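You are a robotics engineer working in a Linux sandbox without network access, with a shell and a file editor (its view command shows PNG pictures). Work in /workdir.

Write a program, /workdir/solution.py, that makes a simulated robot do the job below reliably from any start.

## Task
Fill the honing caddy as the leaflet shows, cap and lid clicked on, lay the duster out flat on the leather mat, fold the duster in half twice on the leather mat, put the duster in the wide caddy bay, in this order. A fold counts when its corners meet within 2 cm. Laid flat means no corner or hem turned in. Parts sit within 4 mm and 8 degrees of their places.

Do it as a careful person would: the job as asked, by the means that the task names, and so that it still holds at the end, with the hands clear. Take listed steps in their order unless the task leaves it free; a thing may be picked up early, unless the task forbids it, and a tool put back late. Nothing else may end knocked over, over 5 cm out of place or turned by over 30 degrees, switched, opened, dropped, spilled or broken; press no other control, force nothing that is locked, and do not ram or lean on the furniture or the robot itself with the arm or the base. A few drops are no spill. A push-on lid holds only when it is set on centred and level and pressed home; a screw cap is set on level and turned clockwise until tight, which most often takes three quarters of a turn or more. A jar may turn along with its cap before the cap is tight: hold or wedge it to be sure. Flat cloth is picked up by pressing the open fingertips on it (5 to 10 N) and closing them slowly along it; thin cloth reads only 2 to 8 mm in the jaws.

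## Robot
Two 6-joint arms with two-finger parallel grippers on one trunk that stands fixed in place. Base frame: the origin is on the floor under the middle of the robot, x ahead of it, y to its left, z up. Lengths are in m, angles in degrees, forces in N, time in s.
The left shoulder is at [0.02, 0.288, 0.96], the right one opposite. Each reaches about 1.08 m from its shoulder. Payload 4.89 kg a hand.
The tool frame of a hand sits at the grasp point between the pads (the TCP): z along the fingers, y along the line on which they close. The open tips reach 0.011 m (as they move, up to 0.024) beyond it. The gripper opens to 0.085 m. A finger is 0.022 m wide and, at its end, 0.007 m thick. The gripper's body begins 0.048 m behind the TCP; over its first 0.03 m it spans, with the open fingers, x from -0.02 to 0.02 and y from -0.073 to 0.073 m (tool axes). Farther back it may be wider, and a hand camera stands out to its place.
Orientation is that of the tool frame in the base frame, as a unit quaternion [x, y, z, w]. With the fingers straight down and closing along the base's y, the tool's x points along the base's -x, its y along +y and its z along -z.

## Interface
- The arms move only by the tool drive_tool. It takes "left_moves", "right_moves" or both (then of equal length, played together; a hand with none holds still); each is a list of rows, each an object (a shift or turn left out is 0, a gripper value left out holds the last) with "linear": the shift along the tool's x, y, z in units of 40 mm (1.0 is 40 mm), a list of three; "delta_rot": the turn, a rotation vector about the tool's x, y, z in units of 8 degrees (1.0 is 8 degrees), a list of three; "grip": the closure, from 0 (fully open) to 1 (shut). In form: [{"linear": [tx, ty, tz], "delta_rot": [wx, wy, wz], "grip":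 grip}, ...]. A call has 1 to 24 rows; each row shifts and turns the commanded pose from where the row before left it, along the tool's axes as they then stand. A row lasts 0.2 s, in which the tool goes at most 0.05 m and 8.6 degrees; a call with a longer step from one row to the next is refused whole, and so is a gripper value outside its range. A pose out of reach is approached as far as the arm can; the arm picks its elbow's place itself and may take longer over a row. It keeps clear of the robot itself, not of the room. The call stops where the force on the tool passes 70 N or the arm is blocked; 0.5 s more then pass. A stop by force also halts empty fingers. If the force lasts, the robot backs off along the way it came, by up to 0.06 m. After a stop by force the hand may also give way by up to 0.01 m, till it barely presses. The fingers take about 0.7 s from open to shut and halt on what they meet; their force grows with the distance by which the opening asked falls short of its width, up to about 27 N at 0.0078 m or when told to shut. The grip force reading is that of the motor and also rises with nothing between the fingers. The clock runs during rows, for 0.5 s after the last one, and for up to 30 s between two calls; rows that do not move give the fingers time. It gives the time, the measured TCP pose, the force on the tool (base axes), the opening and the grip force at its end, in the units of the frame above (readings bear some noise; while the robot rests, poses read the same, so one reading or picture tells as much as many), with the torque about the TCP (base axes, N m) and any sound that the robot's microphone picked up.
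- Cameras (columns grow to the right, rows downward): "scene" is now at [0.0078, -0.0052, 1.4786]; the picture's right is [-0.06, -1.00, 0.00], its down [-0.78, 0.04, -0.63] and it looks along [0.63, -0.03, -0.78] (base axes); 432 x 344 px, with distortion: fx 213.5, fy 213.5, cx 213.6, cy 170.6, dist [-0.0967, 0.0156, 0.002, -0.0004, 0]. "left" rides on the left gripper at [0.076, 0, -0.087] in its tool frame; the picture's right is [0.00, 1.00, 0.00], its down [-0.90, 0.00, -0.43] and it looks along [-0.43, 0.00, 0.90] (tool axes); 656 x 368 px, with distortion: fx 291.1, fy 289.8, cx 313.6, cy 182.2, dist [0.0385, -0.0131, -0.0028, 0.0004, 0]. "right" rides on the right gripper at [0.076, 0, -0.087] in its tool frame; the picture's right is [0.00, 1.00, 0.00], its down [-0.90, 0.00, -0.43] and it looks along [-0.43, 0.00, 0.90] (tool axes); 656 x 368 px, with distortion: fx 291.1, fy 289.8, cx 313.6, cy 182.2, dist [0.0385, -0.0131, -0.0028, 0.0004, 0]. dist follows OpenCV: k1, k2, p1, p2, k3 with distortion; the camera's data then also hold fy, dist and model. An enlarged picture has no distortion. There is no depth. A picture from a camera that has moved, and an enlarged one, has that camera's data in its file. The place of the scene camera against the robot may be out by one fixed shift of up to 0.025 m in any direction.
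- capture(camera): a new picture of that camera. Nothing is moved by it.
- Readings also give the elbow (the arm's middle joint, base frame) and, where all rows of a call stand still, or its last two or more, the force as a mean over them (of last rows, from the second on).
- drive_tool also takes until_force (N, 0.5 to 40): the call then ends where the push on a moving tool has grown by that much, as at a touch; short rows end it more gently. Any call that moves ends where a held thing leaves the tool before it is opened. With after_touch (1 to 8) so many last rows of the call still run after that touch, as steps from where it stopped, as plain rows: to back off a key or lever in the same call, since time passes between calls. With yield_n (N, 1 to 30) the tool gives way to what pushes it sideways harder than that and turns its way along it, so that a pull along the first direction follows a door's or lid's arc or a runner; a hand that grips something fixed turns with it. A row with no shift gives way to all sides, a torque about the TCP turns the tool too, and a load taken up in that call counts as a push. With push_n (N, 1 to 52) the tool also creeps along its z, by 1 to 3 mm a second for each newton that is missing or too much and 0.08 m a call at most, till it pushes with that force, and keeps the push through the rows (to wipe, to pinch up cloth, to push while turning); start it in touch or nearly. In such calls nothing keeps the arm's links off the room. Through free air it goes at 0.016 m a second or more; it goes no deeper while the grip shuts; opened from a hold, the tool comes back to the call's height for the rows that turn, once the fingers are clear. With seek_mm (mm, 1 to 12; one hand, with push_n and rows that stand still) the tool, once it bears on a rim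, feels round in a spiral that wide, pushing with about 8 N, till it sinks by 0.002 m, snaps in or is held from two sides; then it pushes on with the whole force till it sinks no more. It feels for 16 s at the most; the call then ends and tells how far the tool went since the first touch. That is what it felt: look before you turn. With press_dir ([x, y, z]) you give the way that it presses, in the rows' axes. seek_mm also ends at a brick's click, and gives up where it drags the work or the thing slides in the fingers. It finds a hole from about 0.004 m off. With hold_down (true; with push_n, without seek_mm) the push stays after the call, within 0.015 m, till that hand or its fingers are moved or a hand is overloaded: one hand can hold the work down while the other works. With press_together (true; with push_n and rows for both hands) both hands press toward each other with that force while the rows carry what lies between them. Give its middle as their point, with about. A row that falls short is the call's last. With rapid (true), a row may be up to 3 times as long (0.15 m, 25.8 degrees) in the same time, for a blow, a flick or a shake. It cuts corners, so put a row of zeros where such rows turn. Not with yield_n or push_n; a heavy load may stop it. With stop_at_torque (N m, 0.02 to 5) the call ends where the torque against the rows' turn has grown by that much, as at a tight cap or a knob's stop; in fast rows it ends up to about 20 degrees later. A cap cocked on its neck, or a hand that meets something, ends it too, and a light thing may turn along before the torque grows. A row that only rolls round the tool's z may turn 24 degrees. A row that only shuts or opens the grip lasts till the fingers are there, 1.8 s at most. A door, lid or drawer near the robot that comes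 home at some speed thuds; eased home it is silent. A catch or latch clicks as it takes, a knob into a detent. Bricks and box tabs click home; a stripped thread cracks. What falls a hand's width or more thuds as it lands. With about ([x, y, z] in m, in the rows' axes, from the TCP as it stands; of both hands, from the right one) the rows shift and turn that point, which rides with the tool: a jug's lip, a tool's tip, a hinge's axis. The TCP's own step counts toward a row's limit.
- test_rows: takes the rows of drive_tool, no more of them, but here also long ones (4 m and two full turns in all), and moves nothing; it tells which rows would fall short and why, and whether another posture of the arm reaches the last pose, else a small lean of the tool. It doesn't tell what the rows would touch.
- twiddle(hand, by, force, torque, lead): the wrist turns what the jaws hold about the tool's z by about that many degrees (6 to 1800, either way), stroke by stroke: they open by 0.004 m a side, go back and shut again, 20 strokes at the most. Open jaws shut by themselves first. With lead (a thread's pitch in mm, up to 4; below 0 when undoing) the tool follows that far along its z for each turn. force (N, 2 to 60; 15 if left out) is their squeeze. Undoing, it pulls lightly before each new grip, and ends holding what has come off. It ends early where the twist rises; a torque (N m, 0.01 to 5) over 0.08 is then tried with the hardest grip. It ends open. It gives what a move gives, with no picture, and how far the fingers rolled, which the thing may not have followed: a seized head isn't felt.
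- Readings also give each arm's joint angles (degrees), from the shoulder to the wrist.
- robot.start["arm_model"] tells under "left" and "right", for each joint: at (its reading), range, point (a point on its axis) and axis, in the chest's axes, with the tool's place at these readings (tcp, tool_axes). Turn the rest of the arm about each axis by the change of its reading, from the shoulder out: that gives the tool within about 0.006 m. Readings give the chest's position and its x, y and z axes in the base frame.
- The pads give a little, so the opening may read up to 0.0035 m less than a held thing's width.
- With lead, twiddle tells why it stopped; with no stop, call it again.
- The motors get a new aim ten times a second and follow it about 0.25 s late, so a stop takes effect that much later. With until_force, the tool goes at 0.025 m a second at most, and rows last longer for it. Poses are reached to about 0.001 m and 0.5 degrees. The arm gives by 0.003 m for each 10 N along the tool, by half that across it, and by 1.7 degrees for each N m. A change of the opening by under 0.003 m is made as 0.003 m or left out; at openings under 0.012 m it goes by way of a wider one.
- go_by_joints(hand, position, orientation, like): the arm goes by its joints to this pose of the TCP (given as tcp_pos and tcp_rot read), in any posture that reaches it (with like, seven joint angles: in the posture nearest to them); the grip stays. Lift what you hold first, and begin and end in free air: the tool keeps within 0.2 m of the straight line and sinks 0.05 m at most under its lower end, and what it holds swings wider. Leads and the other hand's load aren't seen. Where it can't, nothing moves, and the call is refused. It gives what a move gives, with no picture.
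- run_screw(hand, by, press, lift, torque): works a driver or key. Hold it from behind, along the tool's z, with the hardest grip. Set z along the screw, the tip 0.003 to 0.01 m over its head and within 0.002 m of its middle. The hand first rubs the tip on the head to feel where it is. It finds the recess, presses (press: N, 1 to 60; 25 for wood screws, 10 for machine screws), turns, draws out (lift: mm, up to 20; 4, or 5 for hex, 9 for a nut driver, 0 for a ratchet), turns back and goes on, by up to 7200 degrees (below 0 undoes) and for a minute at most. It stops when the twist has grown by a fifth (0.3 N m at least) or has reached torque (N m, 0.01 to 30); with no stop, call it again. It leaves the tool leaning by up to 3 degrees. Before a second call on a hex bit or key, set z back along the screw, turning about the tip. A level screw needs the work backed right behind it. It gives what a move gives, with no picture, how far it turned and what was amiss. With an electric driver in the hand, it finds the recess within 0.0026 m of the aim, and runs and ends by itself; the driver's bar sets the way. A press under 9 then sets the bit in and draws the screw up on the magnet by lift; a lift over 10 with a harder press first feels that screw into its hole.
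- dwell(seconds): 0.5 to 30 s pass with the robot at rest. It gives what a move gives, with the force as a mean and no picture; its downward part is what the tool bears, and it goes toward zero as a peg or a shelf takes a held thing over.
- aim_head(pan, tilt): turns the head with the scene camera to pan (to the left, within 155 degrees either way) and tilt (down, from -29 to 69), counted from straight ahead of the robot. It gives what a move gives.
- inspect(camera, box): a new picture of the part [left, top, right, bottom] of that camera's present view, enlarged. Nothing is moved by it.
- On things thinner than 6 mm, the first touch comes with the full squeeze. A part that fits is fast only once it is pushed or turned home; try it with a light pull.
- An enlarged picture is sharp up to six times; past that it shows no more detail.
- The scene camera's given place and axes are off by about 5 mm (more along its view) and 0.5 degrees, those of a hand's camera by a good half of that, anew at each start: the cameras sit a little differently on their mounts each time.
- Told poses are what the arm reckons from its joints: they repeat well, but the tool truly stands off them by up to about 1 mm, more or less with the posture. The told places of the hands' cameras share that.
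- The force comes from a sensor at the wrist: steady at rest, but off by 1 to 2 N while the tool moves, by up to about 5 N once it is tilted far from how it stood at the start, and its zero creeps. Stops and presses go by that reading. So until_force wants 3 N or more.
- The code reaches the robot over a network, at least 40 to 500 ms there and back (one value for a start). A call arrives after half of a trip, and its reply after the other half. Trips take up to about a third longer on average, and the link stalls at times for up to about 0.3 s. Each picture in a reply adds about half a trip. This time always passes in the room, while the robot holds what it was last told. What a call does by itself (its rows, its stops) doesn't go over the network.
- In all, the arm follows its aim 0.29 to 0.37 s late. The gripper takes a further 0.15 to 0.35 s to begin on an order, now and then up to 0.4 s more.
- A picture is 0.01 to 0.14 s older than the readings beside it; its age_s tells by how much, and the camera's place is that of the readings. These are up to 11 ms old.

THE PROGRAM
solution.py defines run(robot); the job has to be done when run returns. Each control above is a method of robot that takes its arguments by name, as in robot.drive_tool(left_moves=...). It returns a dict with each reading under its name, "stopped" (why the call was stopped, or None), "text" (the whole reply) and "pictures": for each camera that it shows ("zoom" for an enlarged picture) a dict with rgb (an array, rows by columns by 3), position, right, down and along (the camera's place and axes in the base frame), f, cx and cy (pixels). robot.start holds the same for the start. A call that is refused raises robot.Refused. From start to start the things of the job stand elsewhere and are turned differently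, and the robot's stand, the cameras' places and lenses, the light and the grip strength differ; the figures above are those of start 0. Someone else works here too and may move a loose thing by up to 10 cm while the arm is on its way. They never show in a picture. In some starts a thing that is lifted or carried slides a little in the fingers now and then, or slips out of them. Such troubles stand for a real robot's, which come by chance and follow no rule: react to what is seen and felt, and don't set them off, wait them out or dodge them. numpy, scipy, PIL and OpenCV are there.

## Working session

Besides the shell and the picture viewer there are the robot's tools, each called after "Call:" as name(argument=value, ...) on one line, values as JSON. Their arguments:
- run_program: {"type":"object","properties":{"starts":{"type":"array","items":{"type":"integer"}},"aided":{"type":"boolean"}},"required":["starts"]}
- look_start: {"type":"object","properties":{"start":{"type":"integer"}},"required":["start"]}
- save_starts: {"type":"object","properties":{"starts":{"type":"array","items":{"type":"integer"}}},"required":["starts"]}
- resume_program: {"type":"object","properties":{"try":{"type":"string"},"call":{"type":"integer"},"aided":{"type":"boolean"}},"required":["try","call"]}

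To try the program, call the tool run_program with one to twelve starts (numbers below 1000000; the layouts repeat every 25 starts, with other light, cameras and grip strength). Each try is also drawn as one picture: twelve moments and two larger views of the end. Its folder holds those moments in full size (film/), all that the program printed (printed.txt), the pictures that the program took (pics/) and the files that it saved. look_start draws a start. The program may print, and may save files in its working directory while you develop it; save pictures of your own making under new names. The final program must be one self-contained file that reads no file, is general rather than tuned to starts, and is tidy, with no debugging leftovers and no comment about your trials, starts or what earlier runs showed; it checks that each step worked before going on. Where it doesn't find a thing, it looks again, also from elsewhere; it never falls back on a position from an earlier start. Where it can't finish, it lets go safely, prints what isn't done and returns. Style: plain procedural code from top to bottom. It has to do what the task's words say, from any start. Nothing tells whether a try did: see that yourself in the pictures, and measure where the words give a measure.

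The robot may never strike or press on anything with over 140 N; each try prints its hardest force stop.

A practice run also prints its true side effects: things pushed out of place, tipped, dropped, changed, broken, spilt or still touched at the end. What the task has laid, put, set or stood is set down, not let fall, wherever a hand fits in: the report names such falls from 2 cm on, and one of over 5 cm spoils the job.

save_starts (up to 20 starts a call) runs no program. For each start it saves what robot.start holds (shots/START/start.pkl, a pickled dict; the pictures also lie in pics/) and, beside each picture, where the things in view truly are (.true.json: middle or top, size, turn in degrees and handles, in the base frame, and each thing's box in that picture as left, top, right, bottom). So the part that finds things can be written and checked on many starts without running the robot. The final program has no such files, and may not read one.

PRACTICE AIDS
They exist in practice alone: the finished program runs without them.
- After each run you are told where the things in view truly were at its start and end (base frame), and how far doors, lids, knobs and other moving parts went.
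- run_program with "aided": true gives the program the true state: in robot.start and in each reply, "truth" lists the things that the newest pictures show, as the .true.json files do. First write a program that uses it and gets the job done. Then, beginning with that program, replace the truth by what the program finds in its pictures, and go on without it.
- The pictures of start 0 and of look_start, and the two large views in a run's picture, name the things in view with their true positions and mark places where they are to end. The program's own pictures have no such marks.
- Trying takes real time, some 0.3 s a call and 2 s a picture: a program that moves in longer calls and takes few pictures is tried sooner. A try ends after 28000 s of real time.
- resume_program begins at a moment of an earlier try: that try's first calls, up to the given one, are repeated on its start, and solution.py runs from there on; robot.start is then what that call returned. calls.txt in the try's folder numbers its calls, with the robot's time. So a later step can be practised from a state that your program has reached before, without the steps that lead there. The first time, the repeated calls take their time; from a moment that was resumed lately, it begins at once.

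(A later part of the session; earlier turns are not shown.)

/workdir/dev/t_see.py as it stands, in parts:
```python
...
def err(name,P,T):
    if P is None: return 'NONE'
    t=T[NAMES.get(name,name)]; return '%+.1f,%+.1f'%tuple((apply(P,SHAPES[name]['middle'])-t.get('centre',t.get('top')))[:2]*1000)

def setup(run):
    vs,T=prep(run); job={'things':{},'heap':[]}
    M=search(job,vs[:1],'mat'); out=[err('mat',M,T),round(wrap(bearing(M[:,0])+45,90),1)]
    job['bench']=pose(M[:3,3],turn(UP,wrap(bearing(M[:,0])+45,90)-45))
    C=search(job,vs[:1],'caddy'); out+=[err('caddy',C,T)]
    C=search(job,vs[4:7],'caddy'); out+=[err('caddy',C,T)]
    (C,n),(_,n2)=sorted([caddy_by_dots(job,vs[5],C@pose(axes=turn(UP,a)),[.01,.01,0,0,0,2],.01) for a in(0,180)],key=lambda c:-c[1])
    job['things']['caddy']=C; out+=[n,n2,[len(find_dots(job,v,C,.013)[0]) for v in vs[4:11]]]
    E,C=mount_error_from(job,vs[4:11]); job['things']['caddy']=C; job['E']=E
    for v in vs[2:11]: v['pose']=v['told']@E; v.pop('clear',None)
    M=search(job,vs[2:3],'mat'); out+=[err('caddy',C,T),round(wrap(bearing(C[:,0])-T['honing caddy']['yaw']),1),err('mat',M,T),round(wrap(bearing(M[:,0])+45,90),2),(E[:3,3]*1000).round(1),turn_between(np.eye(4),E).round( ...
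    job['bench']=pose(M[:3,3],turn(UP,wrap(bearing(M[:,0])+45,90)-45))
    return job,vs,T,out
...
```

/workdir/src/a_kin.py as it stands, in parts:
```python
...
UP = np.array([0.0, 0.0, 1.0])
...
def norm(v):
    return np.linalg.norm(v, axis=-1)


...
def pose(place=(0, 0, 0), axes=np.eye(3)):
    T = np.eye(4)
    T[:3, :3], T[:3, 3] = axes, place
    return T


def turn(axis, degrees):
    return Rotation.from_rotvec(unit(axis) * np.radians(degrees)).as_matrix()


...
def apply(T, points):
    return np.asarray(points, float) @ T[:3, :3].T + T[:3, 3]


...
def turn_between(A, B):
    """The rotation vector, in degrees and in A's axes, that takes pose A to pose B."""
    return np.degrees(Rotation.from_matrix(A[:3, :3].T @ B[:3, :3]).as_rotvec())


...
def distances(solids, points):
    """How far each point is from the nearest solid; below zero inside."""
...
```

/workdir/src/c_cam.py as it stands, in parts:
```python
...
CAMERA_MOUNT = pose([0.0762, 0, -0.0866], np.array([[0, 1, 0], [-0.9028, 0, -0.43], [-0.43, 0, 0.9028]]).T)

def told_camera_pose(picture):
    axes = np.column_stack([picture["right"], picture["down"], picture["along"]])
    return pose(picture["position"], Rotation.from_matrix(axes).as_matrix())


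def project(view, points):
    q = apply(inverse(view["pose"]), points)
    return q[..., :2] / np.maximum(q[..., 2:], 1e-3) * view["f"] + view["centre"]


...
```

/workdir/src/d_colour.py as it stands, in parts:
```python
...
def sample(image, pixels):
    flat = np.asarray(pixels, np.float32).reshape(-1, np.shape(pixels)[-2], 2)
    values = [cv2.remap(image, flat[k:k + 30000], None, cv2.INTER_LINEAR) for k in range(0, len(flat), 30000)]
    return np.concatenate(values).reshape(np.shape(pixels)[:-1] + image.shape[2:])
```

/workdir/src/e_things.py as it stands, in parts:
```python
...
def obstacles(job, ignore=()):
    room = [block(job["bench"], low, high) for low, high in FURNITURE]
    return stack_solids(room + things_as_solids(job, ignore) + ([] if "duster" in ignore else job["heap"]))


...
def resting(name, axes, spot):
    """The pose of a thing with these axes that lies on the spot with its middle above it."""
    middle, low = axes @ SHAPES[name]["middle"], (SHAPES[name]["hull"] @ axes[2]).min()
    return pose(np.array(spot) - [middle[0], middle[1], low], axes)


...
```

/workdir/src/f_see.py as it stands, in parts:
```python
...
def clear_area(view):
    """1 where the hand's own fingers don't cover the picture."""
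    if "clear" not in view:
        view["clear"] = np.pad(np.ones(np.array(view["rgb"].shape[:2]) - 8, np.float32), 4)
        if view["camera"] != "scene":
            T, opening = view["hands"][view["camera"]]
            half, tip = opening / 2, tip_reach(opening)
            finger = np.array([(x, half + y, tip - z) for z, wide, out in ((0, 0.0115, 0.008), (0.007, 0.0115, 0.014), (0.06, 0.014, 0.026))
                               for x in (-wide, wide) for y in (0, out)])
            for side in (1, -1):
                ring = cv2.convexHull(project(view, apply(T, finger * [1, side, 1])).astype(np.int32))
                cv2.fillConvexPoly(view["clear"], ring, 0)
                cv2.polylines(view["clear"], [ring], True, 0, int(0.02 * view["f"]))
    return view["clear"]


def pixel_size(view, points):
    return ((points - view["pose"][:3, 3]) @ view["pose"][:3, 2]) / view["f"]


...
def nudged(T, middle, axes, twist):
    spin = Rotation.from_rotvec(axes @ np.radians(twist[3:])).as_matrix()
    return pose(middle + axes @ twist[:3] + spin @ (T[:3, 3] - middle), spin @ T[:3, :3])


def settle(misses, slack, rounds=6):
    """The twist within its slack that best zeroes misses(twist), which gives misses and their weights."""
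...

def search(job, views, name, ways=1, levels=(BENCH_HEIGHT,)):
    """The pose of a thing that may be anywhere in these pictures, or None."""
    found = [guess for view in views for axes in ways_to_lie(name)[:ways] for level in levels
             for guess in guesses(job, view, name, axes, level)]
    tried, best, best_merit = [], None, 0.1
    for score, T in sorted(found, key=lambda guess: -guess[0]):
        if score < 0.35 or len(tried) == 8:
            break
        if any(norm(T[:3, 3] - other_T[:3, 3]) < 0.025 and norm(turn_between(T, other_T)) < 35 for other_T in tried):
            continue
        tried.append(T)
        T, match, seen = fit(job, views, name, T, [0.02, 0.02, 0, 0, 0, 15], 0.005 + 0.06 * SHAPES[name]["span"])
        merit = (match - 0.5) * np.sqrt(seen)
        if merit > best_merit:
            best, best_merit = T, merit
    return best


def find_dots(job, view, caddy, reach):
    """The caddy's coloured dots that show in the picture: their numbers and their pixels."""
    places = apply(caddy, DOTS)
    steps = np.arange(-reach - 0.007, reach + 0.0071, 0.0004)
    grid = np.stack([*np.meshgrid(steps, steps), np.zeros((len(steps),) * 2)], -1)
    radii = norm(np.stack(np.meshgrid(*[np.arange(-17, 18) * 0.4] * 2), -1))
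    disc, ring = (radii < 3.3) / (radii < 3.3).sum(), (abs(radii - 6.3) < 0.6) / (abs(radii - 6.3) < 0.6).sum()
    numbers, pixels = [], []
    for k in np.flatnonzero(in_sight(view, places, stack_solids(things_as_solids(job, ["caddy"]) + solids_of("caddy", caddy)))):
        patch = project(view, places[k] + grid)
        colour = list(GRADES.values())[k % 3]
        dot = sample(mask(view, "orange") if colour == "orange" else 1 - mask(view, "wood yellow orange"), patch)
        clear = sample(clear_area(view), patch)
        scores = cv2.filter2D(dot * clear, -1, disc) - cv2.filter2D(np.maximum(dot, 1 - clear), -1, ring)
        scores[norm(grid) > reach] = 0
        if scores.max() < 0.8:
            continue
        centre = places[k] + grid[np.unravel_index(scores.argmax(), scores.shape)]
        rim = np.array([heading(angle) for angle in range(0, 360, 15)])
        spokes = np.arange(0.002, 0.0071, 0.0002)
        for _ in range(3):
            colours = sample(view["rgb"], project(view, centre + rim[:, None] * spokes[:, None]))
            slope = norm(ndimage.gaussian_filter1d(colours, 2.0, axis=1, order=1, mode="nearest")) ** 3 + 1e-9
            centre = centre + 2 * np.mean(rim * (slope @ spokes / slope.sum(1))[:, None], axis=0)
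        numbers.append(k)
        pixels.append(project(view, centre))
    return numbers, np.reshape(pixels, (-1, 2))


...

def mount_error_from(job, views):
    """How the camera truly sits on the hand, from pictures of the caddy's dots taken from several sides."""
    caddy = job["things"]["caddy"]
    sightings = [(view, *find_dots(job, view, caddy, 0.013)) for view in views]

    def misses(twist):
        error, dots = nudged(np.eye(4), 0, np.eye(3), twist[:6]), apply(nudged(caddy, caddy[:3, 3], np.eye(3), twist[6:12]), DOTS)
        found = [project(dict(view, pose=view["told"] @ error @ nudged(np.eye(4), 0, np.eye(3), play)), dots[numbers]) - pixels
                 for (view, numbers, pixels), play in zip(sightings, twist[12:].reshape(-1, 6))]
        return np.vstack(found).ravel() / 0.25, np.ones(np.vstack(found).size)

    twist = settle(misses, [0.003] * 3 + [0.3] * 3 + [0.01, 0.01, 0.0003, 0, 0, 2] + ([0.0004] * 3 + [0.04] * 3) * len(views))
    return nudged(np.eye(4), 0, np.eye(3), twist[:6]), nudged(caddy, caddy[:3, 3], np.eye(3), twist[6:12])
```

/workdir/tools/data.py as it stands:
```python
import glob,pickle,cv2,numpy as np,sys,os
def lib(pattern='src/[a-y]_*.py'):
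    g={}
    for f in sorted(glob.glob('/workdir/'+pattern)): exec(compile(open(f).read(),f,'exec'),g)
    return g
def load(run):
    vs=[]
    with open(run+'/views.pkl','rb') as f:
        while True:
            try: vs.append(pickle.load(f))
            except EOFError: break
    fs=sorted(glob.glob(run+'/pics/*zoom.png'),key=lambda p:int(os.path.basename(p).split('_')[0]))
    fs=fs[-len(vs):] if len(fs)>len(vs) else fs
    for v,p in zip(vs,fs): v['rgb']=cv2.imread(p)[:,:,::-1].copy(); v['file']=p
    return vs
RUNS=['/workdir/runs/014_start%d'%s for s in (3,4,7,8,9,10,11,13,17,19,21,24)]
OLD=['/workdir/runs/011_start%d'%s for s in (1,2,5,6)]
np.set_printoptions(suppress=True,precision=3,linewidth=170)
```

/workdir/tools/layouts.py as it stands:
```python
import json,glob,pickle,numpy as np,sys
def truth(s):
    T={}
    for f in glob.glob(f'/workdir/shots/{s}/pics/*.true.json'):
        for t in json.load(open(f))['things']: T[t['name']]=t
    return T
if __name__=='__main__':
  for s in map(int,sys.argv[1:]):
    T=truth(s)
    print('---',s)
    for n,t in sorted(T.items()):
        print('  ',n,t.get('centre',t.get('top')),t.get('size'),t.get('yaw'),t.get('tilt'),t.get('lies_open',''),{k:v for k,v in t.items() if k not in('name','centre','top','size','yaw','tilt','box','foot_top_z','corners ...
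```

```bash
cd /workdir && cat > tools/draw.py <<'EOF'
import cv2,numpy as np
def overlay(g,view,things,scale=1.0):
    im=cv2.resize(np.clip(view['rgb'][:,:,::-1]*1.25,0,255).astype(np.uint8),None,fx=scale,fy=scale,interpolation=cv2.INTER_CUBIC)
    for n,T in things:
        for c,_ in g['SHAPES'][n]['pieces']:
            if g['pixel_size'](view,g['apply'](T,c)).min()<=0: continue
            p=(g['project'](view,g['apply'](T,c))+.5)*scale-.5
            cv2.polylines(im,[cv2.convexHull((p*16).astype(np.int32))],True,(255,255,0),1,cv2.LINE_AA,4)
    m=cv2.resize(g['clear_area'](view),None,fx=scale,fy=scale)
    cv2.drawContours(im,cv2.findContours((m>.5).astype(np.uint8),cv2.RETR_LIST,cv2.CHAIN_APPROX_SIMPLE)[0],-1,(0,0,255),1)
    return im
EOF
cat > /tmp/d.py <<'EOF'
import sys; sys.path.insert(0,'dev')
from t_see import *
from draw import overlay
job,vs,T,out=setup(OLD[1])
for v in vs: print(v['truth'].get('honing caddy',{}).get('centre'),v['truth'].get('honing caddy',{}).get('yaw'),end=';')
for v in vs[4:11]:
    k,p=find_dots(job,v,job['things']['caddy'],.013); print(k,(project(v,apply(job['things']['caddy'],DOTS[k]))-p).round(1).tolist())
a=overlay(globals(),vs[4],job['things'].items())
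job,vs,T,out=setup(RUNS[11])
for v in vs[4:11]:
    k,p=find_dots(job,v,job['things']['caddy'],.013); print(k,(project(v,apply(job['things']['caddy'],DOTS[k]))-p).round(1).tolist())
n='coarse bench stone'; P=resting(n,turn(UP,T[n]['yaw']),[*T[n]['centre'][:2],.74]); print([fit(job,[v],n,P,[.01,.01,0,0,0,5],.003)[1:] for v in vs[3:7]])
cv2.imwrite('pics/m1.png',np.vstack([np.hstack([a,overlay(globals(),vs[4],[(n,P)])]),np.hstack([overlay(globals(),v,[(n,P)]) for v in vs[5:7]])]))
EOF
python /tmp/d.py
```

```text
[0.893, -0.218, 0.755] 134.0;[0.893, -0.218, 0.755] 134.0;[0.893, -0.218, 0.755] 134.0;[0.893, -0.218, 0.755] 134.0;[0.893, -0.218, 0.755] 134.0;[0.893, -0.218, 0.755] 134.0;[0.893, -0.218, 0.755] 134.0;[0.893, -0.218, 0.755] 134.0;[0.893, -0.218, 0.755] 134.0;[0.893, -0.218, 0.755] 134.0;[0.893, -0.218, 0.755] 134.0;[np.int64(0), np.int64(1), np.int64(2), np.int64(3), np.int64(4), np.int64(5)] [[-1.9, -0.9], [-1.8, -1.0], [-1.6, -1.0], [-1.4, -0.9], [-1.3, -0.9], [-1.2, -0.9]]
[np.int64(0), np.int64(1), np.int64(2), np.int64(3), np.int64(4)] [[-1.7, 3.4], [-1.9, 3.4], [-2.1, 3.4], [-2.2, 3.0], [-2.0, 2.9]]
[np.int64(0)] [[3.5, -5.3]]
[np.int64(0), np.int64(1), np.int64(2), np.int64(3), np.int64(4), np.int64(5)] [[2.1, 1.0], [1.7, 0.9], [1.6, 1.0], [1.4, 1.1], [1.5, 1.0], [1.4, 0.9]]
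[np.int64(0), np.int64(1), np.int64(2), np.int64(3), np.int64(4), np.int64(5)] [[1.1, -1.5], [1.0, -1.5], [0.8, -1.6], [0.7, -1.2], [0.8, -1.1], [1.0, -1.1]]
[np.int64(0), np.int64(1), np.int64(2), np.int64(3), np.int64(4), np.int64(5)] [[0.2, -0.4], [0.3, -0.2], [0.2, -0.0], [0.2, -0.0], [0.1, -0.2], [0.0, -0.2]]
[np.int64(0), np.int64(1), np.int64(2), np.int64(3), np.int64(4), np.int64(5)] [[0.1, 1.3], [0.2, 1.1], [0.2, 1.0], [0.2, 0.7], [0.2, 0.7], [0.4, 0.7]]
[np.int64(0), np.int64(1), np.int64(2), np.int64(3), np.int64(4)] [[0.2, 0.4], [0.1, 0.4], [0.1, 0.4], [0.1, 0.4], [0.1, 0.3]]
[np.int64(0), np.int64(1), np.int64(2), np.int64(3), np.int64(4), np.int64(5)] [[0.4, 0.2], [0.4, 0.2], [0.4, 0.3], [0.3, 0.2], [0.3, 0.1], [0.3, 0.2]]
[np.int64(0), np.int64(3), np.int64(4), np.int64(5)] [[0.1, 0.3], [0.2, 0.3], [0.2, 0.2], [0.1, 0.2]]
[np.int64(0), np.int64(1), np.int64(2), np.int64(3), np.int64(4), np.int64(5)] [[0.2, 0.4], [0.0, 0.4], [-0.1, 0.5], [-0.3, 0.1], [-0.4, -0.2], [-0.5, -0.5]]
[np.int64(0), np.int64(1), np.int64(2), np.int64(3), np.int64(4), np.int64(5)] [[-0.8, -2.4], [-0.7, -2.0], [-0.6, -1.8], [-0.8, -1.8], [-0.8, -1.8], [-0.8, -1.8]]
[np.int64(0), np.int64(1), np.int64(2), np.int64(3), np.int64(4), np.int64(5)] [[-0.7, -0.5], [-0.5, -0.5], [-0.3, -0.5], [-0.5, -0.3], [-0.4, -0.3], [-0.3, -0.4]]
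[np.int64(0), np.int64(1), np.int64(2), np.int64(3), np.int64(4), np.int64(5)] [[0.3, 0.4], [0.2, 0.4], [0.1, 0.3], [0.3, 0.2], [0.4, 0.1], [0.2, 0.1]]
[(0.0, 0.0), (0.6333333333333333, 0.46875), (0.9285714285714286, 0.4375), (0.896551724137931, 0.453125)]
```

View /workdir/pics/m1.png

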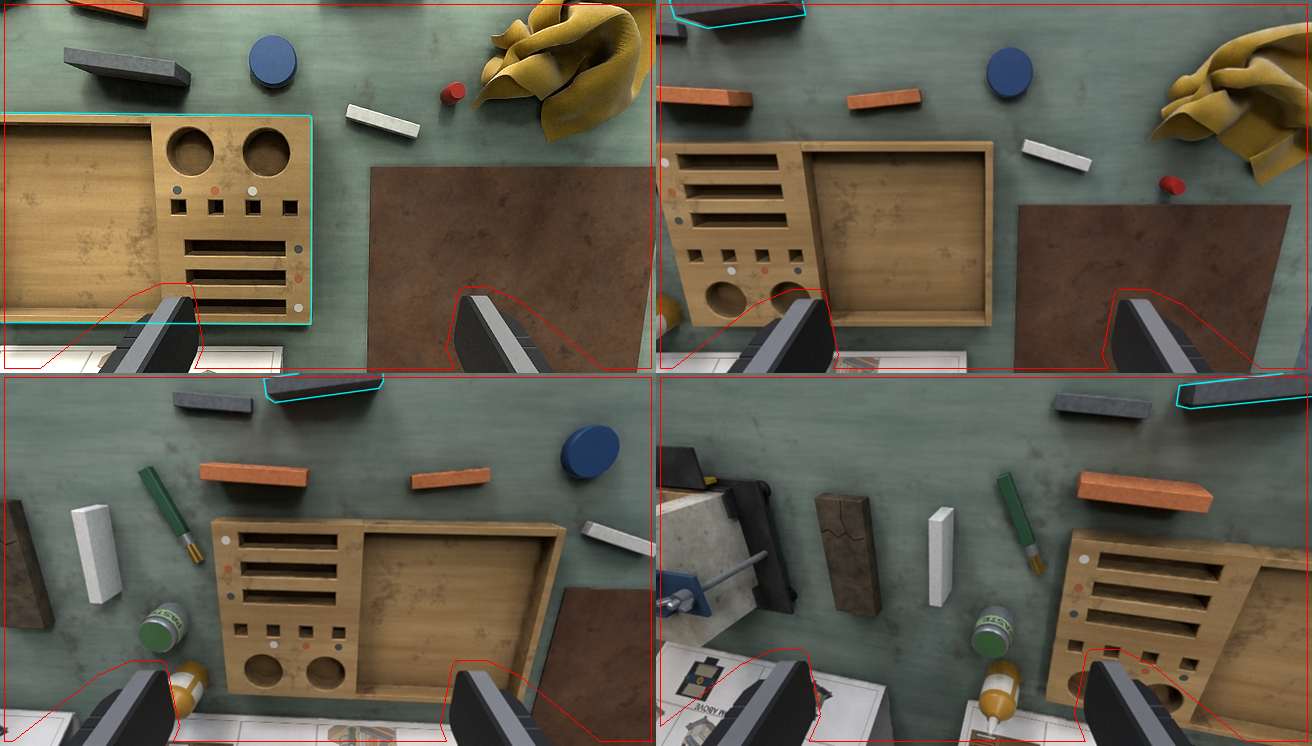

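```bash
cd /workdir && cat > /tmp/d.py <<'EOF'
import sys; sys.path.insert(0,'dev')
from t_see import *
for run in OLD+RUNS:
    try: job,vs,T,out=setup(run)
    except Exception as e: print(run,e); continue
    o=[]
    for v in vs[4:11]:
        P=apply(job['things']['caddy'],DOTS)
        k,p=find_dots(job,v,job['things']['caddy'],.013); o.append(((project(v,P[k])-p).mean(0)*pixel_size(v,P[0])*1000).round(1))
    print(run[-12:],*o)
EOF
python /tmp/d.py; diff <(sed -n '/^def travel/,/^def told/p;/^def look/,/^def box_c/p;/^def go_and/,/^# ---- dev/p' runs/011_start2/solution.py) <(sed -n '/^def travel/,/^def told/p;/^def look/,/^def box_c/p;/^def go_and/,/^# ---- dev/p' runs/014_start3/solution.py) | head -30; cat runs/011_start2/pics/014_zoom.json; cut -c1-150 runs/011_start2/calls.txt | head -20
```

```text
s/011_start1 [-0.1  0.1] [ 0.1 -0.1] [0.  0.2] [-0.1 -0.2] [-0.  0.] [0.2 0.2] [-0.3 -0.2]
s/011_start2 [-1.5 -0.9] [-1.9  3.1] [ 2.9 -4.4] [0.6 0.3] [ 0.4 -0.6] [ 0.1 -0.1] [0.1 0.5]
s/011_start5 [ 0.4 -0. ] [-0.2  0.7] [-0.  0.] [-0.  -0.1] [-0.1 -0.4] [-0.  -0.1] [ 0.2 -0.1]
s/011_start6 [-0.3  0.4] [0.  0.1] [0.2 0.1] [ 0.1 -0.2] [-0.  -0.1] [-0.2  0.1] [ 0.2 -0.4]
s/014_start3 [-0.1  0.3] [-0.   0.1] [ 0.1 -0.1] [ 0.  -0.2] [ 0.1 -0.1] [-0.1  0. ] [0.  0.2]
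s/014_start4 [-0.2  0.2] [ 0.1 -0. ] [0.1 0. ] [-0.1 -0. ] [-0. -0.] [-0. -0.] [-0. -0.]
s/014_start7 [-0.2 -0.1] [0.1 0. ] [-0.1 -0.1] [-0.3 -0.1] [ 0.1 -0.1] [0.2 0.1] [-0.1  0.1]
s/014_start8 [ 0.2 -0.3] [0.6 0.1] [-0.2 -0.1] [-0.2  0.3] [-0.2  0.1] [-0.1 -0.3] [-0.   0.1]
s/014_start9 [0.2 0.1] [0.  0.1] [0.1 0.1] [-0.2 -0.3] [0. 0.] [-0.  0.] [-0.1 -0. ]
/014_start10 [0.4 0.2] [0.5 0.2] [-0.1  0.3] [-0.3  0.1] [-0.2 -0.4] [ 0.  -0.2] [0. 0.]
/014_start11 [-0.1  0.2] [ 0.  -0.1] [-0.1  0.1] [-0.1 -0.2] [ 0. -0.] [-0.  0.] [-0.   0.1]
/014_start13 [ 0.2 -0.2] [-0.  -0.1] [0.2 0.3] [-0.3 -0. ] [-0.  -0.1] [0.  0.1] [-0.1  0. ]
/014_start17 [ 0.  -0.1] [ 0.1 -0.2] [0. 0.] [-0.1 -0.1] [0.1 0.3] [-0.1 -0. ] [-0.1 -0.1]
/014_start19 [0.1 0.1] [0.3 0.1] [0.1 0. ] [-0.  -0.1] [-0.2 -0.1] [-0.1 -0.1] [0.1 0.1]
/014_start21 [-0.3  0.1] [0.1 0.1] [0.  0.1] [0.  0.2] [-0. -0.] [-0.2 -0.2] [ 0.2 -0.2]
/014_start24 [0.1 0.4] [0.4 0.2] [0.1 0.3] [-0.1  0.1] [-0.2 -0.6] [-0.2 -0.2] [0.1 0.1]
46c46
<         T = viewing_pose(target, unit(sight) + lean * turn(UP, swing) @ outward, distance, camera_side)
---
>         T = viewing_pose(points, unit(sight) + lean * turn(UP, swing) @ outward, distance, camera_side)
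82c82
<     print(op,s,'lifted',gap(job,h)); state(job)
---
>     print(s,gap(job,h))
95c95
<     go_and_look(job,'right',apply(B,box([-0.06,-0.25,0],np.array([.16,.1,0]))),0.33)
---
>     go_and_look(job,'right',apply(B,box([-0.06,-0.25,0],np.array([.16,.12,0]))),0.33)
97c97
<         go_and_look(job,'right',apply(B,box([u,-0.15,0],np.array([.2,.19,0]))),0.4)
---
>         go_and_look(job,'right',apply(B,box([u,-0.15,0],np.array([.2,.2,0]))),0.44,-UP+0.25*B[:3,1])
104a105,125
>     c=corners(job); op,ins=[(0.03,0.02),(0.024,0.016),(0.04,0.016),(0.03,0.012)][int(robot.start['pictures']['scene']['f']*10)%4]; print(op,ins); travel(job,'right',pose([0.45,-0.35,1.0],tool_axes(-UP,[-1,0,0])))
>     b2=unit(u+0.75*v); b3=unit(-v)
>     travel(job,'left',pose([*c[3][:2],0.85],tool_axes(-UP,turn(UP,-90)@b3)))
>     pinch(job,'left',c[3]+ins*b3,turn(UP,-90)@b3,op,pics=False)
>     travel(job,'right',pose([*c[2][:2],0.85],tool_axes(-UP,turn(UP,-90)@b2)))
>     pinch(job,'right',c[2]+ins*b2,turn(UP,-90)@b2,op,pics=False)
>     if min(gap(job,'left'),gap(job,'right'))<0.0003: return
>     bl,br=unit(u-v),unit(u+v)
>     RL,RR=tool_axes(-UP,turn(UP,-90)@bl),tool_axes(-UP,turn(UP,-90)@br)
>     def both(pts,**k): return drive(job,{'left':[pose(apply(M,[a,b+w/2,h+0.024]),RL) for a,b,h,w in pts],'right':[pose(apply(M,[a,b-w/2,h+0.024]),RR) for a,b,h,w in pts]},**k)
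>     drive(job,{h:[shifted(tcp(job,h),0.24*UP)] for h in('left','right')},step=0.03)
>     both([(0,-0.1,0.27,0.14)],step=0.03,rest=2)
>     both([(0,-0.1,0.27,0.23)],step=0.002,until_force=3)
{"position": [0.7878, -0.2991, 1.1273], "right": [-0.6973, 0.7028, -0.1408], "down": [0.6274, 0.6935, 0.3543], "along": [0.3466, 0.1588, -0.9245], "f": 378.2, "cx": 311.6, "cy": 233.7, "age_s": 0.018}1 1.9 s drive_tool
2 3.8 s drive_tool
3 3.8 s inspect
4 3.9 s inspect
5 7.2 s drive_tool
6 7.3 s inspect
7 9.0 s drive_tool
8 9.0 s inspect
9 11.0 s drive_tool
10 11.0 s inspect
11 12.7 s drive_tool
12 12.8 s inspect
13 14.5 s drive_tool
14 14.5 s inspect
15 16.4 s drive_tool
16 16.5 s inspect
17 19.1 s drive_tool
18 19.1 s inspect
19 21.4 s drive_tool
20 21.5 s inspect
```

```bash
cd /workdir && python - <<'EOF'
s=open('src/f_see.py').read()
s=s.replace('''    sightings = [(view, *find_dots(job, view, caddy, 0.013)) for view in views]
''','''    sightings = [(view, *find_dots(job, view, caddy, 0.013)) for view in views]
    sightings = [sighting for sighting in sightings if len(sighting[1]) > 3]
''').replace("* len(views))","* len(sightings))")
s=s.replace("((0, 0.0115, 0.008), (0.007, 0.0115, 0.014), (0.06, 0.014, 0.026))","((0, 0.011, 0.007), (0.012, 0.009, 0.013), (0.06, 0.012, 0.016))")
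s=s.replace('''        tried.append(T)
''','''        if overlaps(job, name, T, 0.008):
            continue
        tried.append(T)
''').replace("        if merit > best_merit:\n","        if merit > best_merit and not overlaps(job, name, T, 0.003):\n")
s=s.replace('''def search(job, views, name''','''def overlaps(job, name, T, depth):
    if name in ("mat", "caddy"):
        return False
    middle, hull = SHAPES[name]["middle"], SHAPES[name]["hull"]
    filling = np.vstack([middle + share * (hull - middle) for share in (0, 0.35, 0.7, 1)])
    return distances(obstacles(job, [name, "duster"]), apply(T, filling)).min() < -depth


def search(job, views, name''')
open('src/f_see.py','w').write(s)
EOF
python dev/t_see.py | grep -v '^.start[0-9]* ' | cut -c1-200; cat > /tmp/d.py <<'EOF'
import sys; sys.path.insert(0,'dev')
from t_see import *
ims=[]
for run in RUNS:
    job,vs,T,out=setup(run); v=vs[4]; H=v['hands']['right'][0]
    row=[]
    for s in(-1,1):
        y,z=np.meshgrid(s*46+np.arange(-9,9,.1),np.arange(16,-4,-.1))
        im=sample(v['rgb'],project(v,apply(H,np.dstack([0*y+11,y,z])/1000)))[:,:,::-1]*1.6
        im=np.clip(im,0,255).astype(np.uint8).copy(); im[50,::4]=(0,255,255); im[::4,90-s*35]=(0,255,255); row.append(im)
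    ims.append(np.hstack(row))
cv2.imwrite('pics/m1.png',np.vstack([np.hstack(ims[k:k+4]) for k in(0,4,8)]))
EOF
python /tmp/d.py
```

```text
    |-1.0,-1.1 0.95|-1.2,-0.9 0.94|-1.2,-1.1 0.99|-1.3,-0.2 0.80|-1.6,-1.0 0.77|-0.8,-1.0 0.95|-1.0,-0.9 0.91|-1.1,-1.7 0.80|-0.1,-0.5 0.89|-1.2,-1.1 0.99|-1.3,-0.6 0.89|6.1
    |-0.6,-0.7 0.84|-0.9,-1.0 0.95|-1.0,-1.3 0.96|+0.4,-0.4 0.77|-0.5,-0.3 0.78|-0.5,-0.9 0.77|-0.1,-0.7 0.97|-0.4,+0.1 0.74|-0.3,-0.9 0.93|-0.4,-0.4 0.96|-0.1,+0.4 0.86|5.8
    |+0.4,-0.6 0.77|-0.6,-0.6 0.98|-0.5,+0.1 0.99|+0.1,-1.1 0.74|-0.4,-0.2 0.62|-0.6,-1.5 0.96|+0.6,-0.7 0.84|+0.3,-0.3 0.75|+0.7,+1.3 0.82|-0.3,-0.2 0.94|-0.2,-0.2 0.92|6.0
    |+0.8,+0.5 0.79|+1.0,-0.2 0.83|+274.3,+249.4 0.75|+0.5,-0.1 0.92|+0.8,+0.3 0.78|+1.5,+0.1 0.95|+1.0,-0.3 0.83|+0.6,-0.4 0.86|+1.2,-0.5 0.90|+1.5,-0.3 0.92|+1.5,+0.0 0.85|4.8
    |-0.5,+0.9 0.91|-0.7,+0.6 0.97|+303.7,+236.9 0.75|-0.5,+0.2 0.85|-0.5,+0.3 0.91|-0.9,+0.6 0.88|-0.8,+0.7 0.98|+0.2,+0.6 0.90|+0.1,+1.1 0.84|-1.4,+0.7 0.91|-0.5,+1.2 0.89|5.1
start10 -6.9,+13.0 0.3 -2.8,+18.2 +3.5,-5.5 6 0 [5, 6, 3, 6, 6, 6, 6] -1.5,-0.1 -0.1 -1.3,-1.0 0.12 [-0.1 -3.6 -0.5] [-0.49  0.74  0.1 ] 1.1
    |-0.2,-0.2 0.74|-1.0,-1.2 0.95|-1.1,-1.4 0.97|-0.0,-0.4 0.74|-1.1,-1.2 0.89|-1.3,-1.6 0.76|-0.3,-0.4 0.91|-0.2,-0.2 0.91|-0.1,-1.6 0.82|-0.9,-1.7 0.92|-0.9,-1.3 0.90|4.5
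start11 +5.0,-0.5 0.3 +14.3,+2.0 -1.2,+0.3 5 0 [4, 5, 5, 6, 6, 6, 6] -1.9,+1.7 0.7 -2.3,+0.1 -0.1 [ 2.7 -0.6  4. ] [-0.18 -0.23  0.04] 1.2
    |-0.4,+0.3 0.75|-1.0,+1.2 0.95|-1.5,+1.7 0.97|-0.6,+1.9 0.83|-0.7,+1.4 0.80|-1.5,+1.0 0.95|+0.0,+2.3 0.98|-0.9,+1.5 0.84|-0.8,+2.3 0.91|-1.1,+0.5 0.99|-1.2,+0.8 0.89|4.6
start13 -11.4,-1.9 0.6 -14.0,+4.6 -2.8,+1.9 6 0 [5, 6, 4, 6, 6, 6, 6] +0.1,+1.1 0.3 -0.5,+0.3 0.01 [-2.7  1.1 -2.6] [-0.02  0.03  0.29] 1.2
    |+0.6,+0.1 0.91|+0.6,+0.4 0.76|+0.0,+0.5 0.69|+1.1,+1.0 0.66|+0.3,+0.8 0.66|+1.0,-0.1 0.76|+0.6,+0.3 0.88|+1.1,+0.4 0.82|+0.6,+0.6 0.89|+0.6,+0.8 0.91|+0.4,+0.8 0.81|5.2
start17 -2.1,+8.8 -0.0 -0.7,+13.0 -2.1,-2.1 6 0 [5, 6, 4, 6, 6, 6, 6] -1.1,+1.4 0.4 -1.7,-0.1 -0.09 [-0.1  1.8  0.7] [-0.16  0.15 -0.07] 1.6
    |-1.4,+0.1 0.93|-1.7,-0.1 0.85|-1.5,+0.9 0.68|-0.6,+1.6 0.69|-1.2,+0.4 0.79|-0.9,-0.1 0.59|-1.6,+0.7 0.87|-1.4,+0.1 0.76|-1.3,+0.5 0.80|-0.9,+0.6 0.94|-1.5,+0.3 0.83|6.2
start19 -18.3,-2.8 0.4 -20.9,+3.0 +4.3,-1.0 5 0 [5, 6, 4, 6, 6, 6, 6] -0.3,-0.8 0.4 -0.7,-1.9 0.06 [-0.8 -1.1  6.5] [ 0.15  0.39 -0.13] 1.4
    |+1.0,-0.9 0.98|+0.4,-1.3 0.90|+0.2,-1.1 0.99|+1.1,-0.4 0.73|+0.0,-1.2 0.91|-0.1,-1.8 0.95|+0.9,-0.7 0.86|-0.1,-0.7 0.80|+0.6,-1.4 0.89|+0.8,-0.6 0.96|+0.5,-0.6 0.84|5.8
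start21 +0.8,-1.8 0.1 +4.7,+8.2 -0.7,+1.5 6 0 [5, 6, 3, 6, 6, 6, 6] -0.4,+0.8 0.5 -0.8,-0.6 -0.06 [-0.2  1.  -4.7] [ 0.19 -0.02  0.17] 1.9
    |-0.9,+0.2 0.86|-0.8,-0.1 0.97|-0.9,+0.1 0.81|-0.6,+0.1 0.76|-1.0,-0.3 0.75|-0.5,-0.2 0.94|-0.3,+0.2 0.82|-0.7,+0.5 0.91|+0.0,+0.5 0.84|-0.2,+0.5 1.00|-0.4,+0.9 0.91|6.9
start24 -1.1,+16.9 0.3 -2.8,+21.2 +2.8,-2.7 5 0 [4, 6, 4, 6, 6, 6, 6] -1.9,+0.6 0.1 -1.6,-1.5 0.09 [ 1.5 -1.8  7.6] [-0.13  0.53 -0.09] 1.4
    |coarse bench stone NONE|-1.3,-0.4 0.95|-1.4,-0.4 1.00|-0.3,-0.0 0.85|-1.3,-0.7 0.95|-1.9,-0.0 0.95|-0.6,-0.6 0.94|-1.2,-0.1 0.83|-1.4,-0.1 0.84|-1.0,-1.2 0.94|-0.8,-0.9 0.88|6.7
    |+0.2,+0.7 0.73|medium bench stone NONE|fine bench stone NONE|coarse slip stone NONE|medium slip stone NONE|-0.4,-0.1 0.94|+0.0,+0.5 0.85|+0.2,+0.3 0.87|+0.6,+0.3 0.79|-0.3,+0.5 0.94|+0.5,+0.1 0.7
```

View /workdir/pics/m1.png

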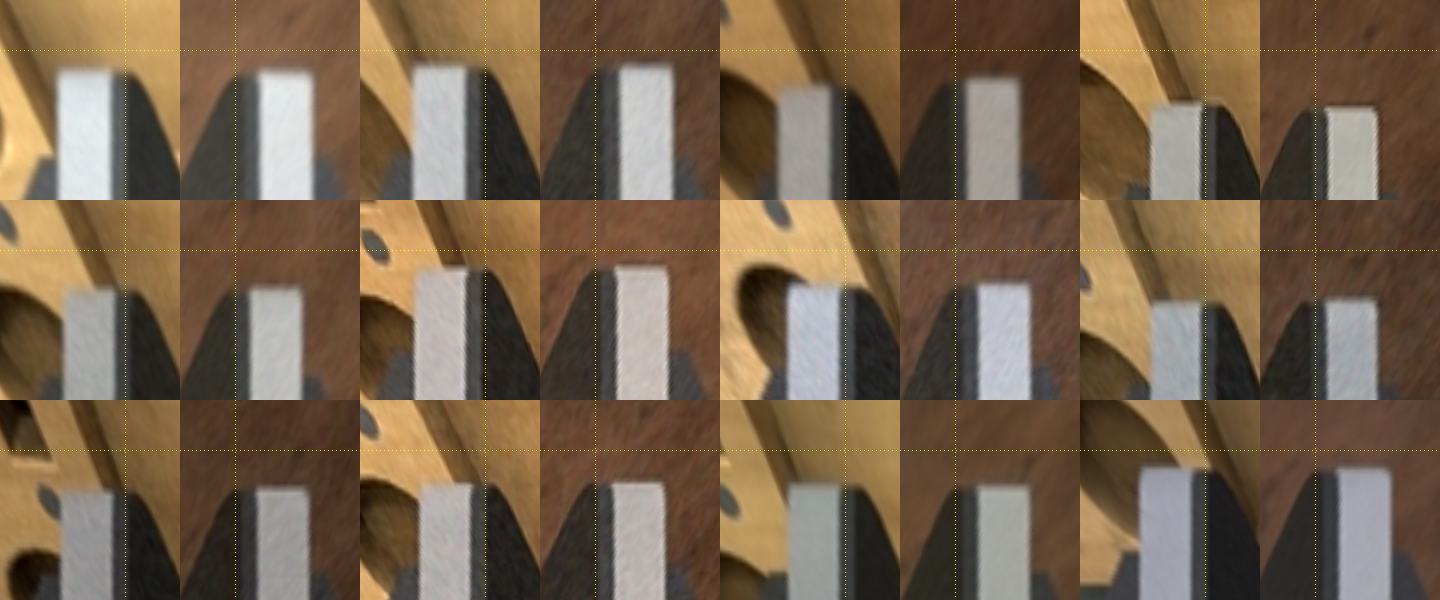

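```bash
cd /workdir && python - <<'EOF'
s=open('src/f_see.py').read()
s=s[:s.index('def mount_error_from')]+'''def finger_mark(views, side):
    """Where the bright band on an open finger seems to end, in the tool frame."""
    y, z = np.meshgrid(np.arange(-0.012, 0.012, 0.0001), np.arange(-0.022, 0.016, 0.0001))
    grid = FINGER_MARK * [1, side, 1] + np.dstack([0 * y, y, z])
    patch = np.mean([sample(view["rgb"], project(dict(view, pose=view["told"]), apply(view["hands"]["right"][0], grid)))
                     for view in views], axis=0)
    across = ndimage.gaussian_filter1d(patch[:60].mean((0, 2)), 4, order=1)
    middle = np.argmax(across[:-53] - across[53:]) + 26
    along = norm(ndimage.gaussian_filter1d(patch[:, middle - 15:middle + 15].mean(1), 5, axis=0, order=1))
    return grid[60 + np.argmax(along[60:]), middle]


def calibrate(job, wide_views, near_views):
    """How the camera truly sits on the hand, from the fingers and the caddy's dots; also the caddy's pose."""
    caddy = job["things"]["caddy"]
    sightings = [(view, *find_dots(job, view, caddy, 0.013)) for view in wide_views + near_views]
    sightings = [sighting for sighting in sightings if len(sighting[1]) > 3]
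    lens = {"pose": CAMERA_MOUNT, "f": 300.0, "centre": 0}
    fingers = project(lens, [finger_mark(wide_views, side) for side in (1, -1)])

    def misses(twist):
        error = nudged(np.eye(4), 0, np.eye(3), twist[:6])
        dots = apply(nudged(caddy, caddy[:3, 3], np.eye(3), twist[6:12]), DOTS)
        found = [project(dict(lens, pose=CAMERA_MOUNT @ error), [FINGER_MARK, FINGER_MARK * [1, -1, 1]]) - fingers]
        for (view, numbers, pixels), play in zip(sightings, twist[12:].reshape(-1, 6)):
            eye = view["told"] @ error @ nudged(np.eye(4), 0, np.eye(3), play)
            found.append(project(dict(view, pose=eye), dots[numbers]) - pixels)
        return np.vstack(found).ravel() / 0.25, np.ones(np.vstack(found).size)

    slack = [0.003] * 3 + [0.3] * 3 + [0.01, 0.01, 0.003, 0, 0, 2] + ([0.0003] * 3 + [0.03] * 3) * len(sightings)
    twist = settle(misses, slack)
    return nudged(np.eye(4), 0, np.eye(3), twist[:6]), nudged(caddy, caddy[:3, 3], np.eye(3), twist[6:12])
'''
s=s.replace("numbers.append(k)","numbers.append(int(k))")
open('src/f_see.py','w').write(s)
s=open('src/c_cam.py').read()
s=s.replace("\n\n\ndef told_camera_pose","\nFINGER_MARK = np.array([0.011, 0.04685, 0.0078])\n\n\ndef told_camera_pose")
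open('src/c_cam.py','w').write(s)
s=open('dev/t_see.py').read()
s=s.replace("mount_error_from(job,vs[4:11])","calibrate(job,vs[4:7],vs[7:11])")
open('dev/t_see.py','w').write(s)
EOF
cat > /tmp/d.py <<'EOF'
import sys; sys.path.insert(0,'dev')
from t_see import *
A=[]
for run in RUNS+OLD:
    job,vs,T,out=setup(run); E=job['E']; C=job['things']['caddy']
    m=np.array([finger_mark(vs[4:7],s) for s in(1,-1)])
    lens={'pose':CAMERA_MOUNT,'f':300.,'centre':0}
    r=(project(dict(lens,pose=CAMERA_MOUNT@E),[FINGER_MARK,FINGER_MARK*[1,-1,1]])-project(lens,m)).ravel()
    E2,C2=calibrate(job,vs[4:7],[vs[7],vs[9]])
    print(run[-7:],(m[:,1:]*1000).ravel().round(1),r.round(1),(E[:3,3]*1000).round(1),turn_between(np.eye(4),E).round(2),round(C[2,3]*1000-740,1),err('caddy',C,T),'|',((E2-E)[:3,3]*1000).round(1),turn_between(E,E2).round(2),((C2-C)[:3,3]*1000).round(1)); A.append([*r,*E[:3,3]*1000,C[2,3]*1000-740])
print(np.mean(A[:12],0),np.std(A[:12],0))
EOF
python /tmp/d.py
```

```text
_start3 [ 49.1   7.1 -45.3   7.3] [-0.1  0.   0.1  0.1] [-2.7  0.2  1.3] [ 0.17  0.32 -0.11] 0.4 -0.7,+0.1 | [ 0. -0.  0.] [-0.   -0.02 -0.01] [ 0.  -0.1 -0. ]
_start4 [ 50.9  16.3 -48.8  16.1] [-0.1  0.1 -0.   0. ] [-1.4  4.3 -0.3] [-0.07  0.18  0.02] 0.6 -1.0,+0.2 | [ 0.  0. -0.] [ 0.01 -0.02 -0.01] [-0.  -0.1 -0. ]
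_start7 [ 49.2  13.  -50.9  12.6] [ 0.1 -0.1 -0.1 -0.4] [1.4 3.5 3.1] [ 0.13 -0.25  0.09] 0.7 -0.3,+0.5 | [-0.   0.1 -0. ] [ 0.04  0.02 -0.  ] [-0.2 -0.  -0. ]
_start8 [ 46.    3.3 -42.9   4.1] [ 0.2 -1.3 -1.1 -0. ] [-2.2 -2.7 -1.5] [-0.11  0.22 -0.05] -0.9 +0.2,+0.5 | [-0.1 -0.2 -0.4] [-0.03  0.01 -0.01] [-0.  -0.1  0.3]
_start9 [ 48.2  14.4 -49.3  14.3] [ 0.2  0.  -0.4 -0.2] [ 0.1  2.8 -0.9] [-0.36  0.19 -0.04] 0.3 -0.8,+0.9 | [-0.  -0.1 -0.1] [-0.02 -0.01 -0.  ] [ 0.1 -0.   0.2]
start10 [ 43.7   5.2 -46.5   4.3] [ 0.1  0.   0.1 -0.1] [-0.1 -3.  -1.4] [-0.46  0.74  0.16] 1.0 -1.5,-0.1 | [ 0. -0. -0.] [ 0.   -0.01  0.03] [-0.  -0.2 -0.2]
start11 [ 46.    5.9 -49.1   5.6] [-0.   0.2 -0.6 -0. ] [ 2.  -1.1  3.8] [-0.25 -0.15  0.09] 0.2 -1.9,+1.7 | [ 0.  -0.  -0.1] [-0.01 -0.01 -0.01] [ 0.  -0.   0.2]
start13 [ 48.9   9.3 -42.9  18.5] [-0.4 -8.3 -4.6  6.1] [-4.1  3.2 -5.4] [0.12 0.21 0.37] 3.1 -0.1,+1.1 | [-0.7  0.7 -1.5] [0.09 0.02 0.02] [-0.3 -0.7  1.7]
start17 [ 48.7  10.7 -48.4  10.6] [-0.1  0.1 -0.  -0.1] [-0.7  1.5  1.5] [-0.15  0.24 -0.04] -0.9 -1.0,+1.4 | [0. 0. 0.] [-0.   -0.02 -0.  ] [ 0.  -0.   0.1]
start19 [ 46.8   3.5 -48.7   3.6] [ 0.6  0.4 -0.4  0.2] [ 0.2 -1.3  6.3] [ 0.1   0.27 -0.13] 0.3 -0.2,-0.7 | [ 0.  -0.  -0.1] [0.   0.   0.01] [ 0.1 -0.1 -0.1]
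start21 [ 46.6   9.9 -44.5   9.5] [ 0.  -0.  -0.6  0.2] [-1.2  0.6 -4.7] [0.14 0.11 0.18] -0.3 -0.5,+0.8 | [ 0.  -0.1 -0.1] [-0.02 -0.03 -0.01] [ 0.1 -0.1  0.1]
start24 [ 46.    4.  -50.5   4.1] [ 0.2  0.3 -0.8  0.6] [ 0.8 -1.3  7. ] [-0.1   0.61 -0.09] 0.8 -2.0,+0.5 | [ 0. -0. -0.] [-0.01 -0.03 -0.01] [ 0.1 -0.3 -0.2]
_start1 [ 49.1  11.8 -47.4  12.9] [ 0.1 -0.6 -0.1  0.5] [-1.   2.1 -0.5] [-0.18 -0.02 -0.1 ] 1.8 +0.2,-0.0 | [ 0.   0.1 -0.1] [ 0.03 -0.02 -0.01] [-0.1 -0.1 -0. ]
_start2 [ 45.2   5.9 -45.7   5.4] [ 0.  -0.1 -0.2 -0. ] [ 0.  -1.2 -1.4] [0.15 0.15 0.18] 0.8 -0.2,+0.3 | [ 0.  -0.  -0.1] [-0.01 -0.01 -0.01] [-0.  -0.1  0. ]
_start5 [ 47.9   3.2 -42.1   2.1] [ 0.1 -0.2 -0.1 -0.1] [-3.6 -3.2  0.3] [-0.09  0.4   0.36] 0.5 -0.8,+1.4 | [ 0.  -0.1 -0.1] [-0.03 -0.02 -0.04] [-0.  -0.1 -0.1]
_start6 [ 47.3  12.1 -46.7  11.9] [ 0.4  0.2 -0.3 -0.3] [-0.5  1.  -2.9] [-0.46  0.05 -0.05] 0.9 -0.3,-0.0 | [ 0.1 -0.1 -0.1] [-0.01 -0.02 -0.  ] [ 0.1 -0.1  0.1]
[ 0.056 -0.71  -0.708  0.528 -0.653  0.567  0.724  0.451] [0.238 2.321 1.215 1.709 1.695 2.393 3.723 0.988]
```

```bash
cd /workdir && python - <<'EOF'
s=open('src/f_see.py').read()
s=s.replace('''    patch = np.mean([sample(view["rgb"], project(dict(view, pose=view["told"]), apply(view["hands"]["right"][0], grid)))
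                     for view in views], axis=0)
    across = ndimage.gaussian_filter1d(patch[:60].mean((0, 2)), 4, order=1)
    middle = np.argmax(across[:-53] - across[53:]) + 26
    along = norm(ndimage.gaussian_filter1d(patch[:, middle - 15:middle + 15].mean(1), 5, axis=0, order=1))
    return grid[60 + np.argmax(along[60:]), middle]
''','''    patch = np.mean([sample(view["rgb"], project(dict(view, pose=view["told"]), apply(view["hands"]["right"][0], grid)))
                     for view in views], axis=(0, 3))
    across = ndimage.gaussian_filter1d(patch[:60].mean(0), 4, order=1)
    edge = 15 + np.argmax(across[15:-53] - across[68:])
    band, pad = patch[:, edge + 8:edge + 30].mean(1), patch[:, edge - 15:edge - 6].mean(1)
    return grid[np.argmin(ndimage.gaussian_filter1d(band - pad, 6, order=1)), edge + 26]
''').replace("grid = FINGER_MARK * [1, side, 1] + np.dstack([0 * y, y, z])","grid = (FINGER_MARK + np.dstack([0 * y, y, z])) * [1, side, 1]")
open('src/f_see.py','w').write(s)
EOF
python /tmp/d.py | cut -c1-110
```

```text
_start3 [ 49.1   7.1 -45.1   7.3] [-0.1  0.   0.1  0.1] [-2.8  0.1  1.2] [ 0.16  0.33 -0.11] 0.5 -0.7,+0.1 | [
_start4 [ 50.9  16.2 -48.6  16.1] [-0.1  0.1 -0.1  0.1] [-1.5  4.3 -0.4] [-0.08  0.19  0.01] 0.6 -1.0,+0.2 | [
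_start7 [ 49.2  13.  -50.7  12.8] [ 0.2 -0.2 -0.2 -0.3] [1.3 3.6 2.9] [ 0.13 -0.23  0.07] 0.9 -0.3,+0.5 | [-0.
_start8 [ 46.    4.  -42.7   4. ] [ 0.4 -0.3 -1.2 -0.2] [-2.  -2.8 -1.8] [-0.14  0.2  -0.01] -0.6 +0.3,+0.6 | 
_start9 [ 48.2  14.4 -49.1  14.4] [ 0.2 -0.  -0.5 -0.1] [ 0.   2.8 -1. ] [-0.37  0.2  -0.05] 0.4 -0.8,+0.9 | [
start10 [ 43.7   5.  -46.3   4.4] [ 0.1 -0.1 -0.  -0. ] [-0.3 -3.  -1.4] [-0.46  0.77  0.11] 1.0 -1.6,-0.2 | [
start11 [ 46.    5.9 -48.9   5.6] [-0.   0.1 -0.6 -0. ] [ 2.  -1.1  3.7] [-0.26 -0.15  0.09] 0.3 -1.9,+1.7 | [
start13 [ 48.9   9.4 -42.7   8.5] [ 0.3 -0.2 -1.  -0.2] [-2.9 -0.1 -2.9] [-0.2   0.05  0.31] 0.1 +0.1,+1.2 | [
start17 [ 48.7  10.7 -48.2  10.7] [-0.1  0.  -0.1 -0.1] [-0.8  1.5  1.4] [-0.15  0.25 -0.05] -0.8 -1.1,+1.4 | 
start19 [ 46.8   3.5 -48.5   3.7] [ 0.7  0.3 -0.4  0.3] [ 0.1 -1.3  6.1] [ 0.09  0.28 -0.14] 0.5 -0.2,-0.7 | [
start21 [ 46.6   9.9 -44.3   9.5] [ 0.  -0.  -0.7  0.2] [-1.2  0.6 -4.8] [0.13 0.12 0.18] -0.2 -0.5,+0.8 | [ 0
start24 [ 46.    3.9 -50.3   4. ] [ 0.2  0.3 -0.8  0.6] [ 0.8 -1.4  7. ] [-0.11  0.62 -0.09] 0.8 -2.0,+0.5 | [
_start1 [ 49.1  11.6 -47.2  11.3] [ 0.1  0.  -0.  -0.1] [-0.5  1.7  0.1] [-0.19 -0.13  0.1 ] 1.0 +0.7,+0.3 | [
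_start2 [ 45.2   5.9 -45.5   5.4] [ 0.1 -0.1 -0.2 -0. ] [-0.  -1.2 -1.5] [0.14 0.16 0.18] 0.8 -0.2,+0.2 | [ 0.
_start5 [ 47.9   3.3 -41.9   2.2] [ 0.1 -0.2 -0.2 -0.1] [-3.7 -3.2  0.1] [-0.1   0.41  0.37] 0.7 -0.8,+1.4 | [
_start6 [ 47.3  11.9 -46.5  11.9] [ 0.4  0.1 -0.4 -0.2] [-0.6  0.9 -2.9] [-0.47  0.07 -0.06] 0.9 -0.3,-0.1 | [
[ 0.141 -0.007 -0.46   0.016 -0.616  0.265  0.838  0.293] [0.226 0.196 0.401 0.233 1.482 2.273 3.432 0.551]
```

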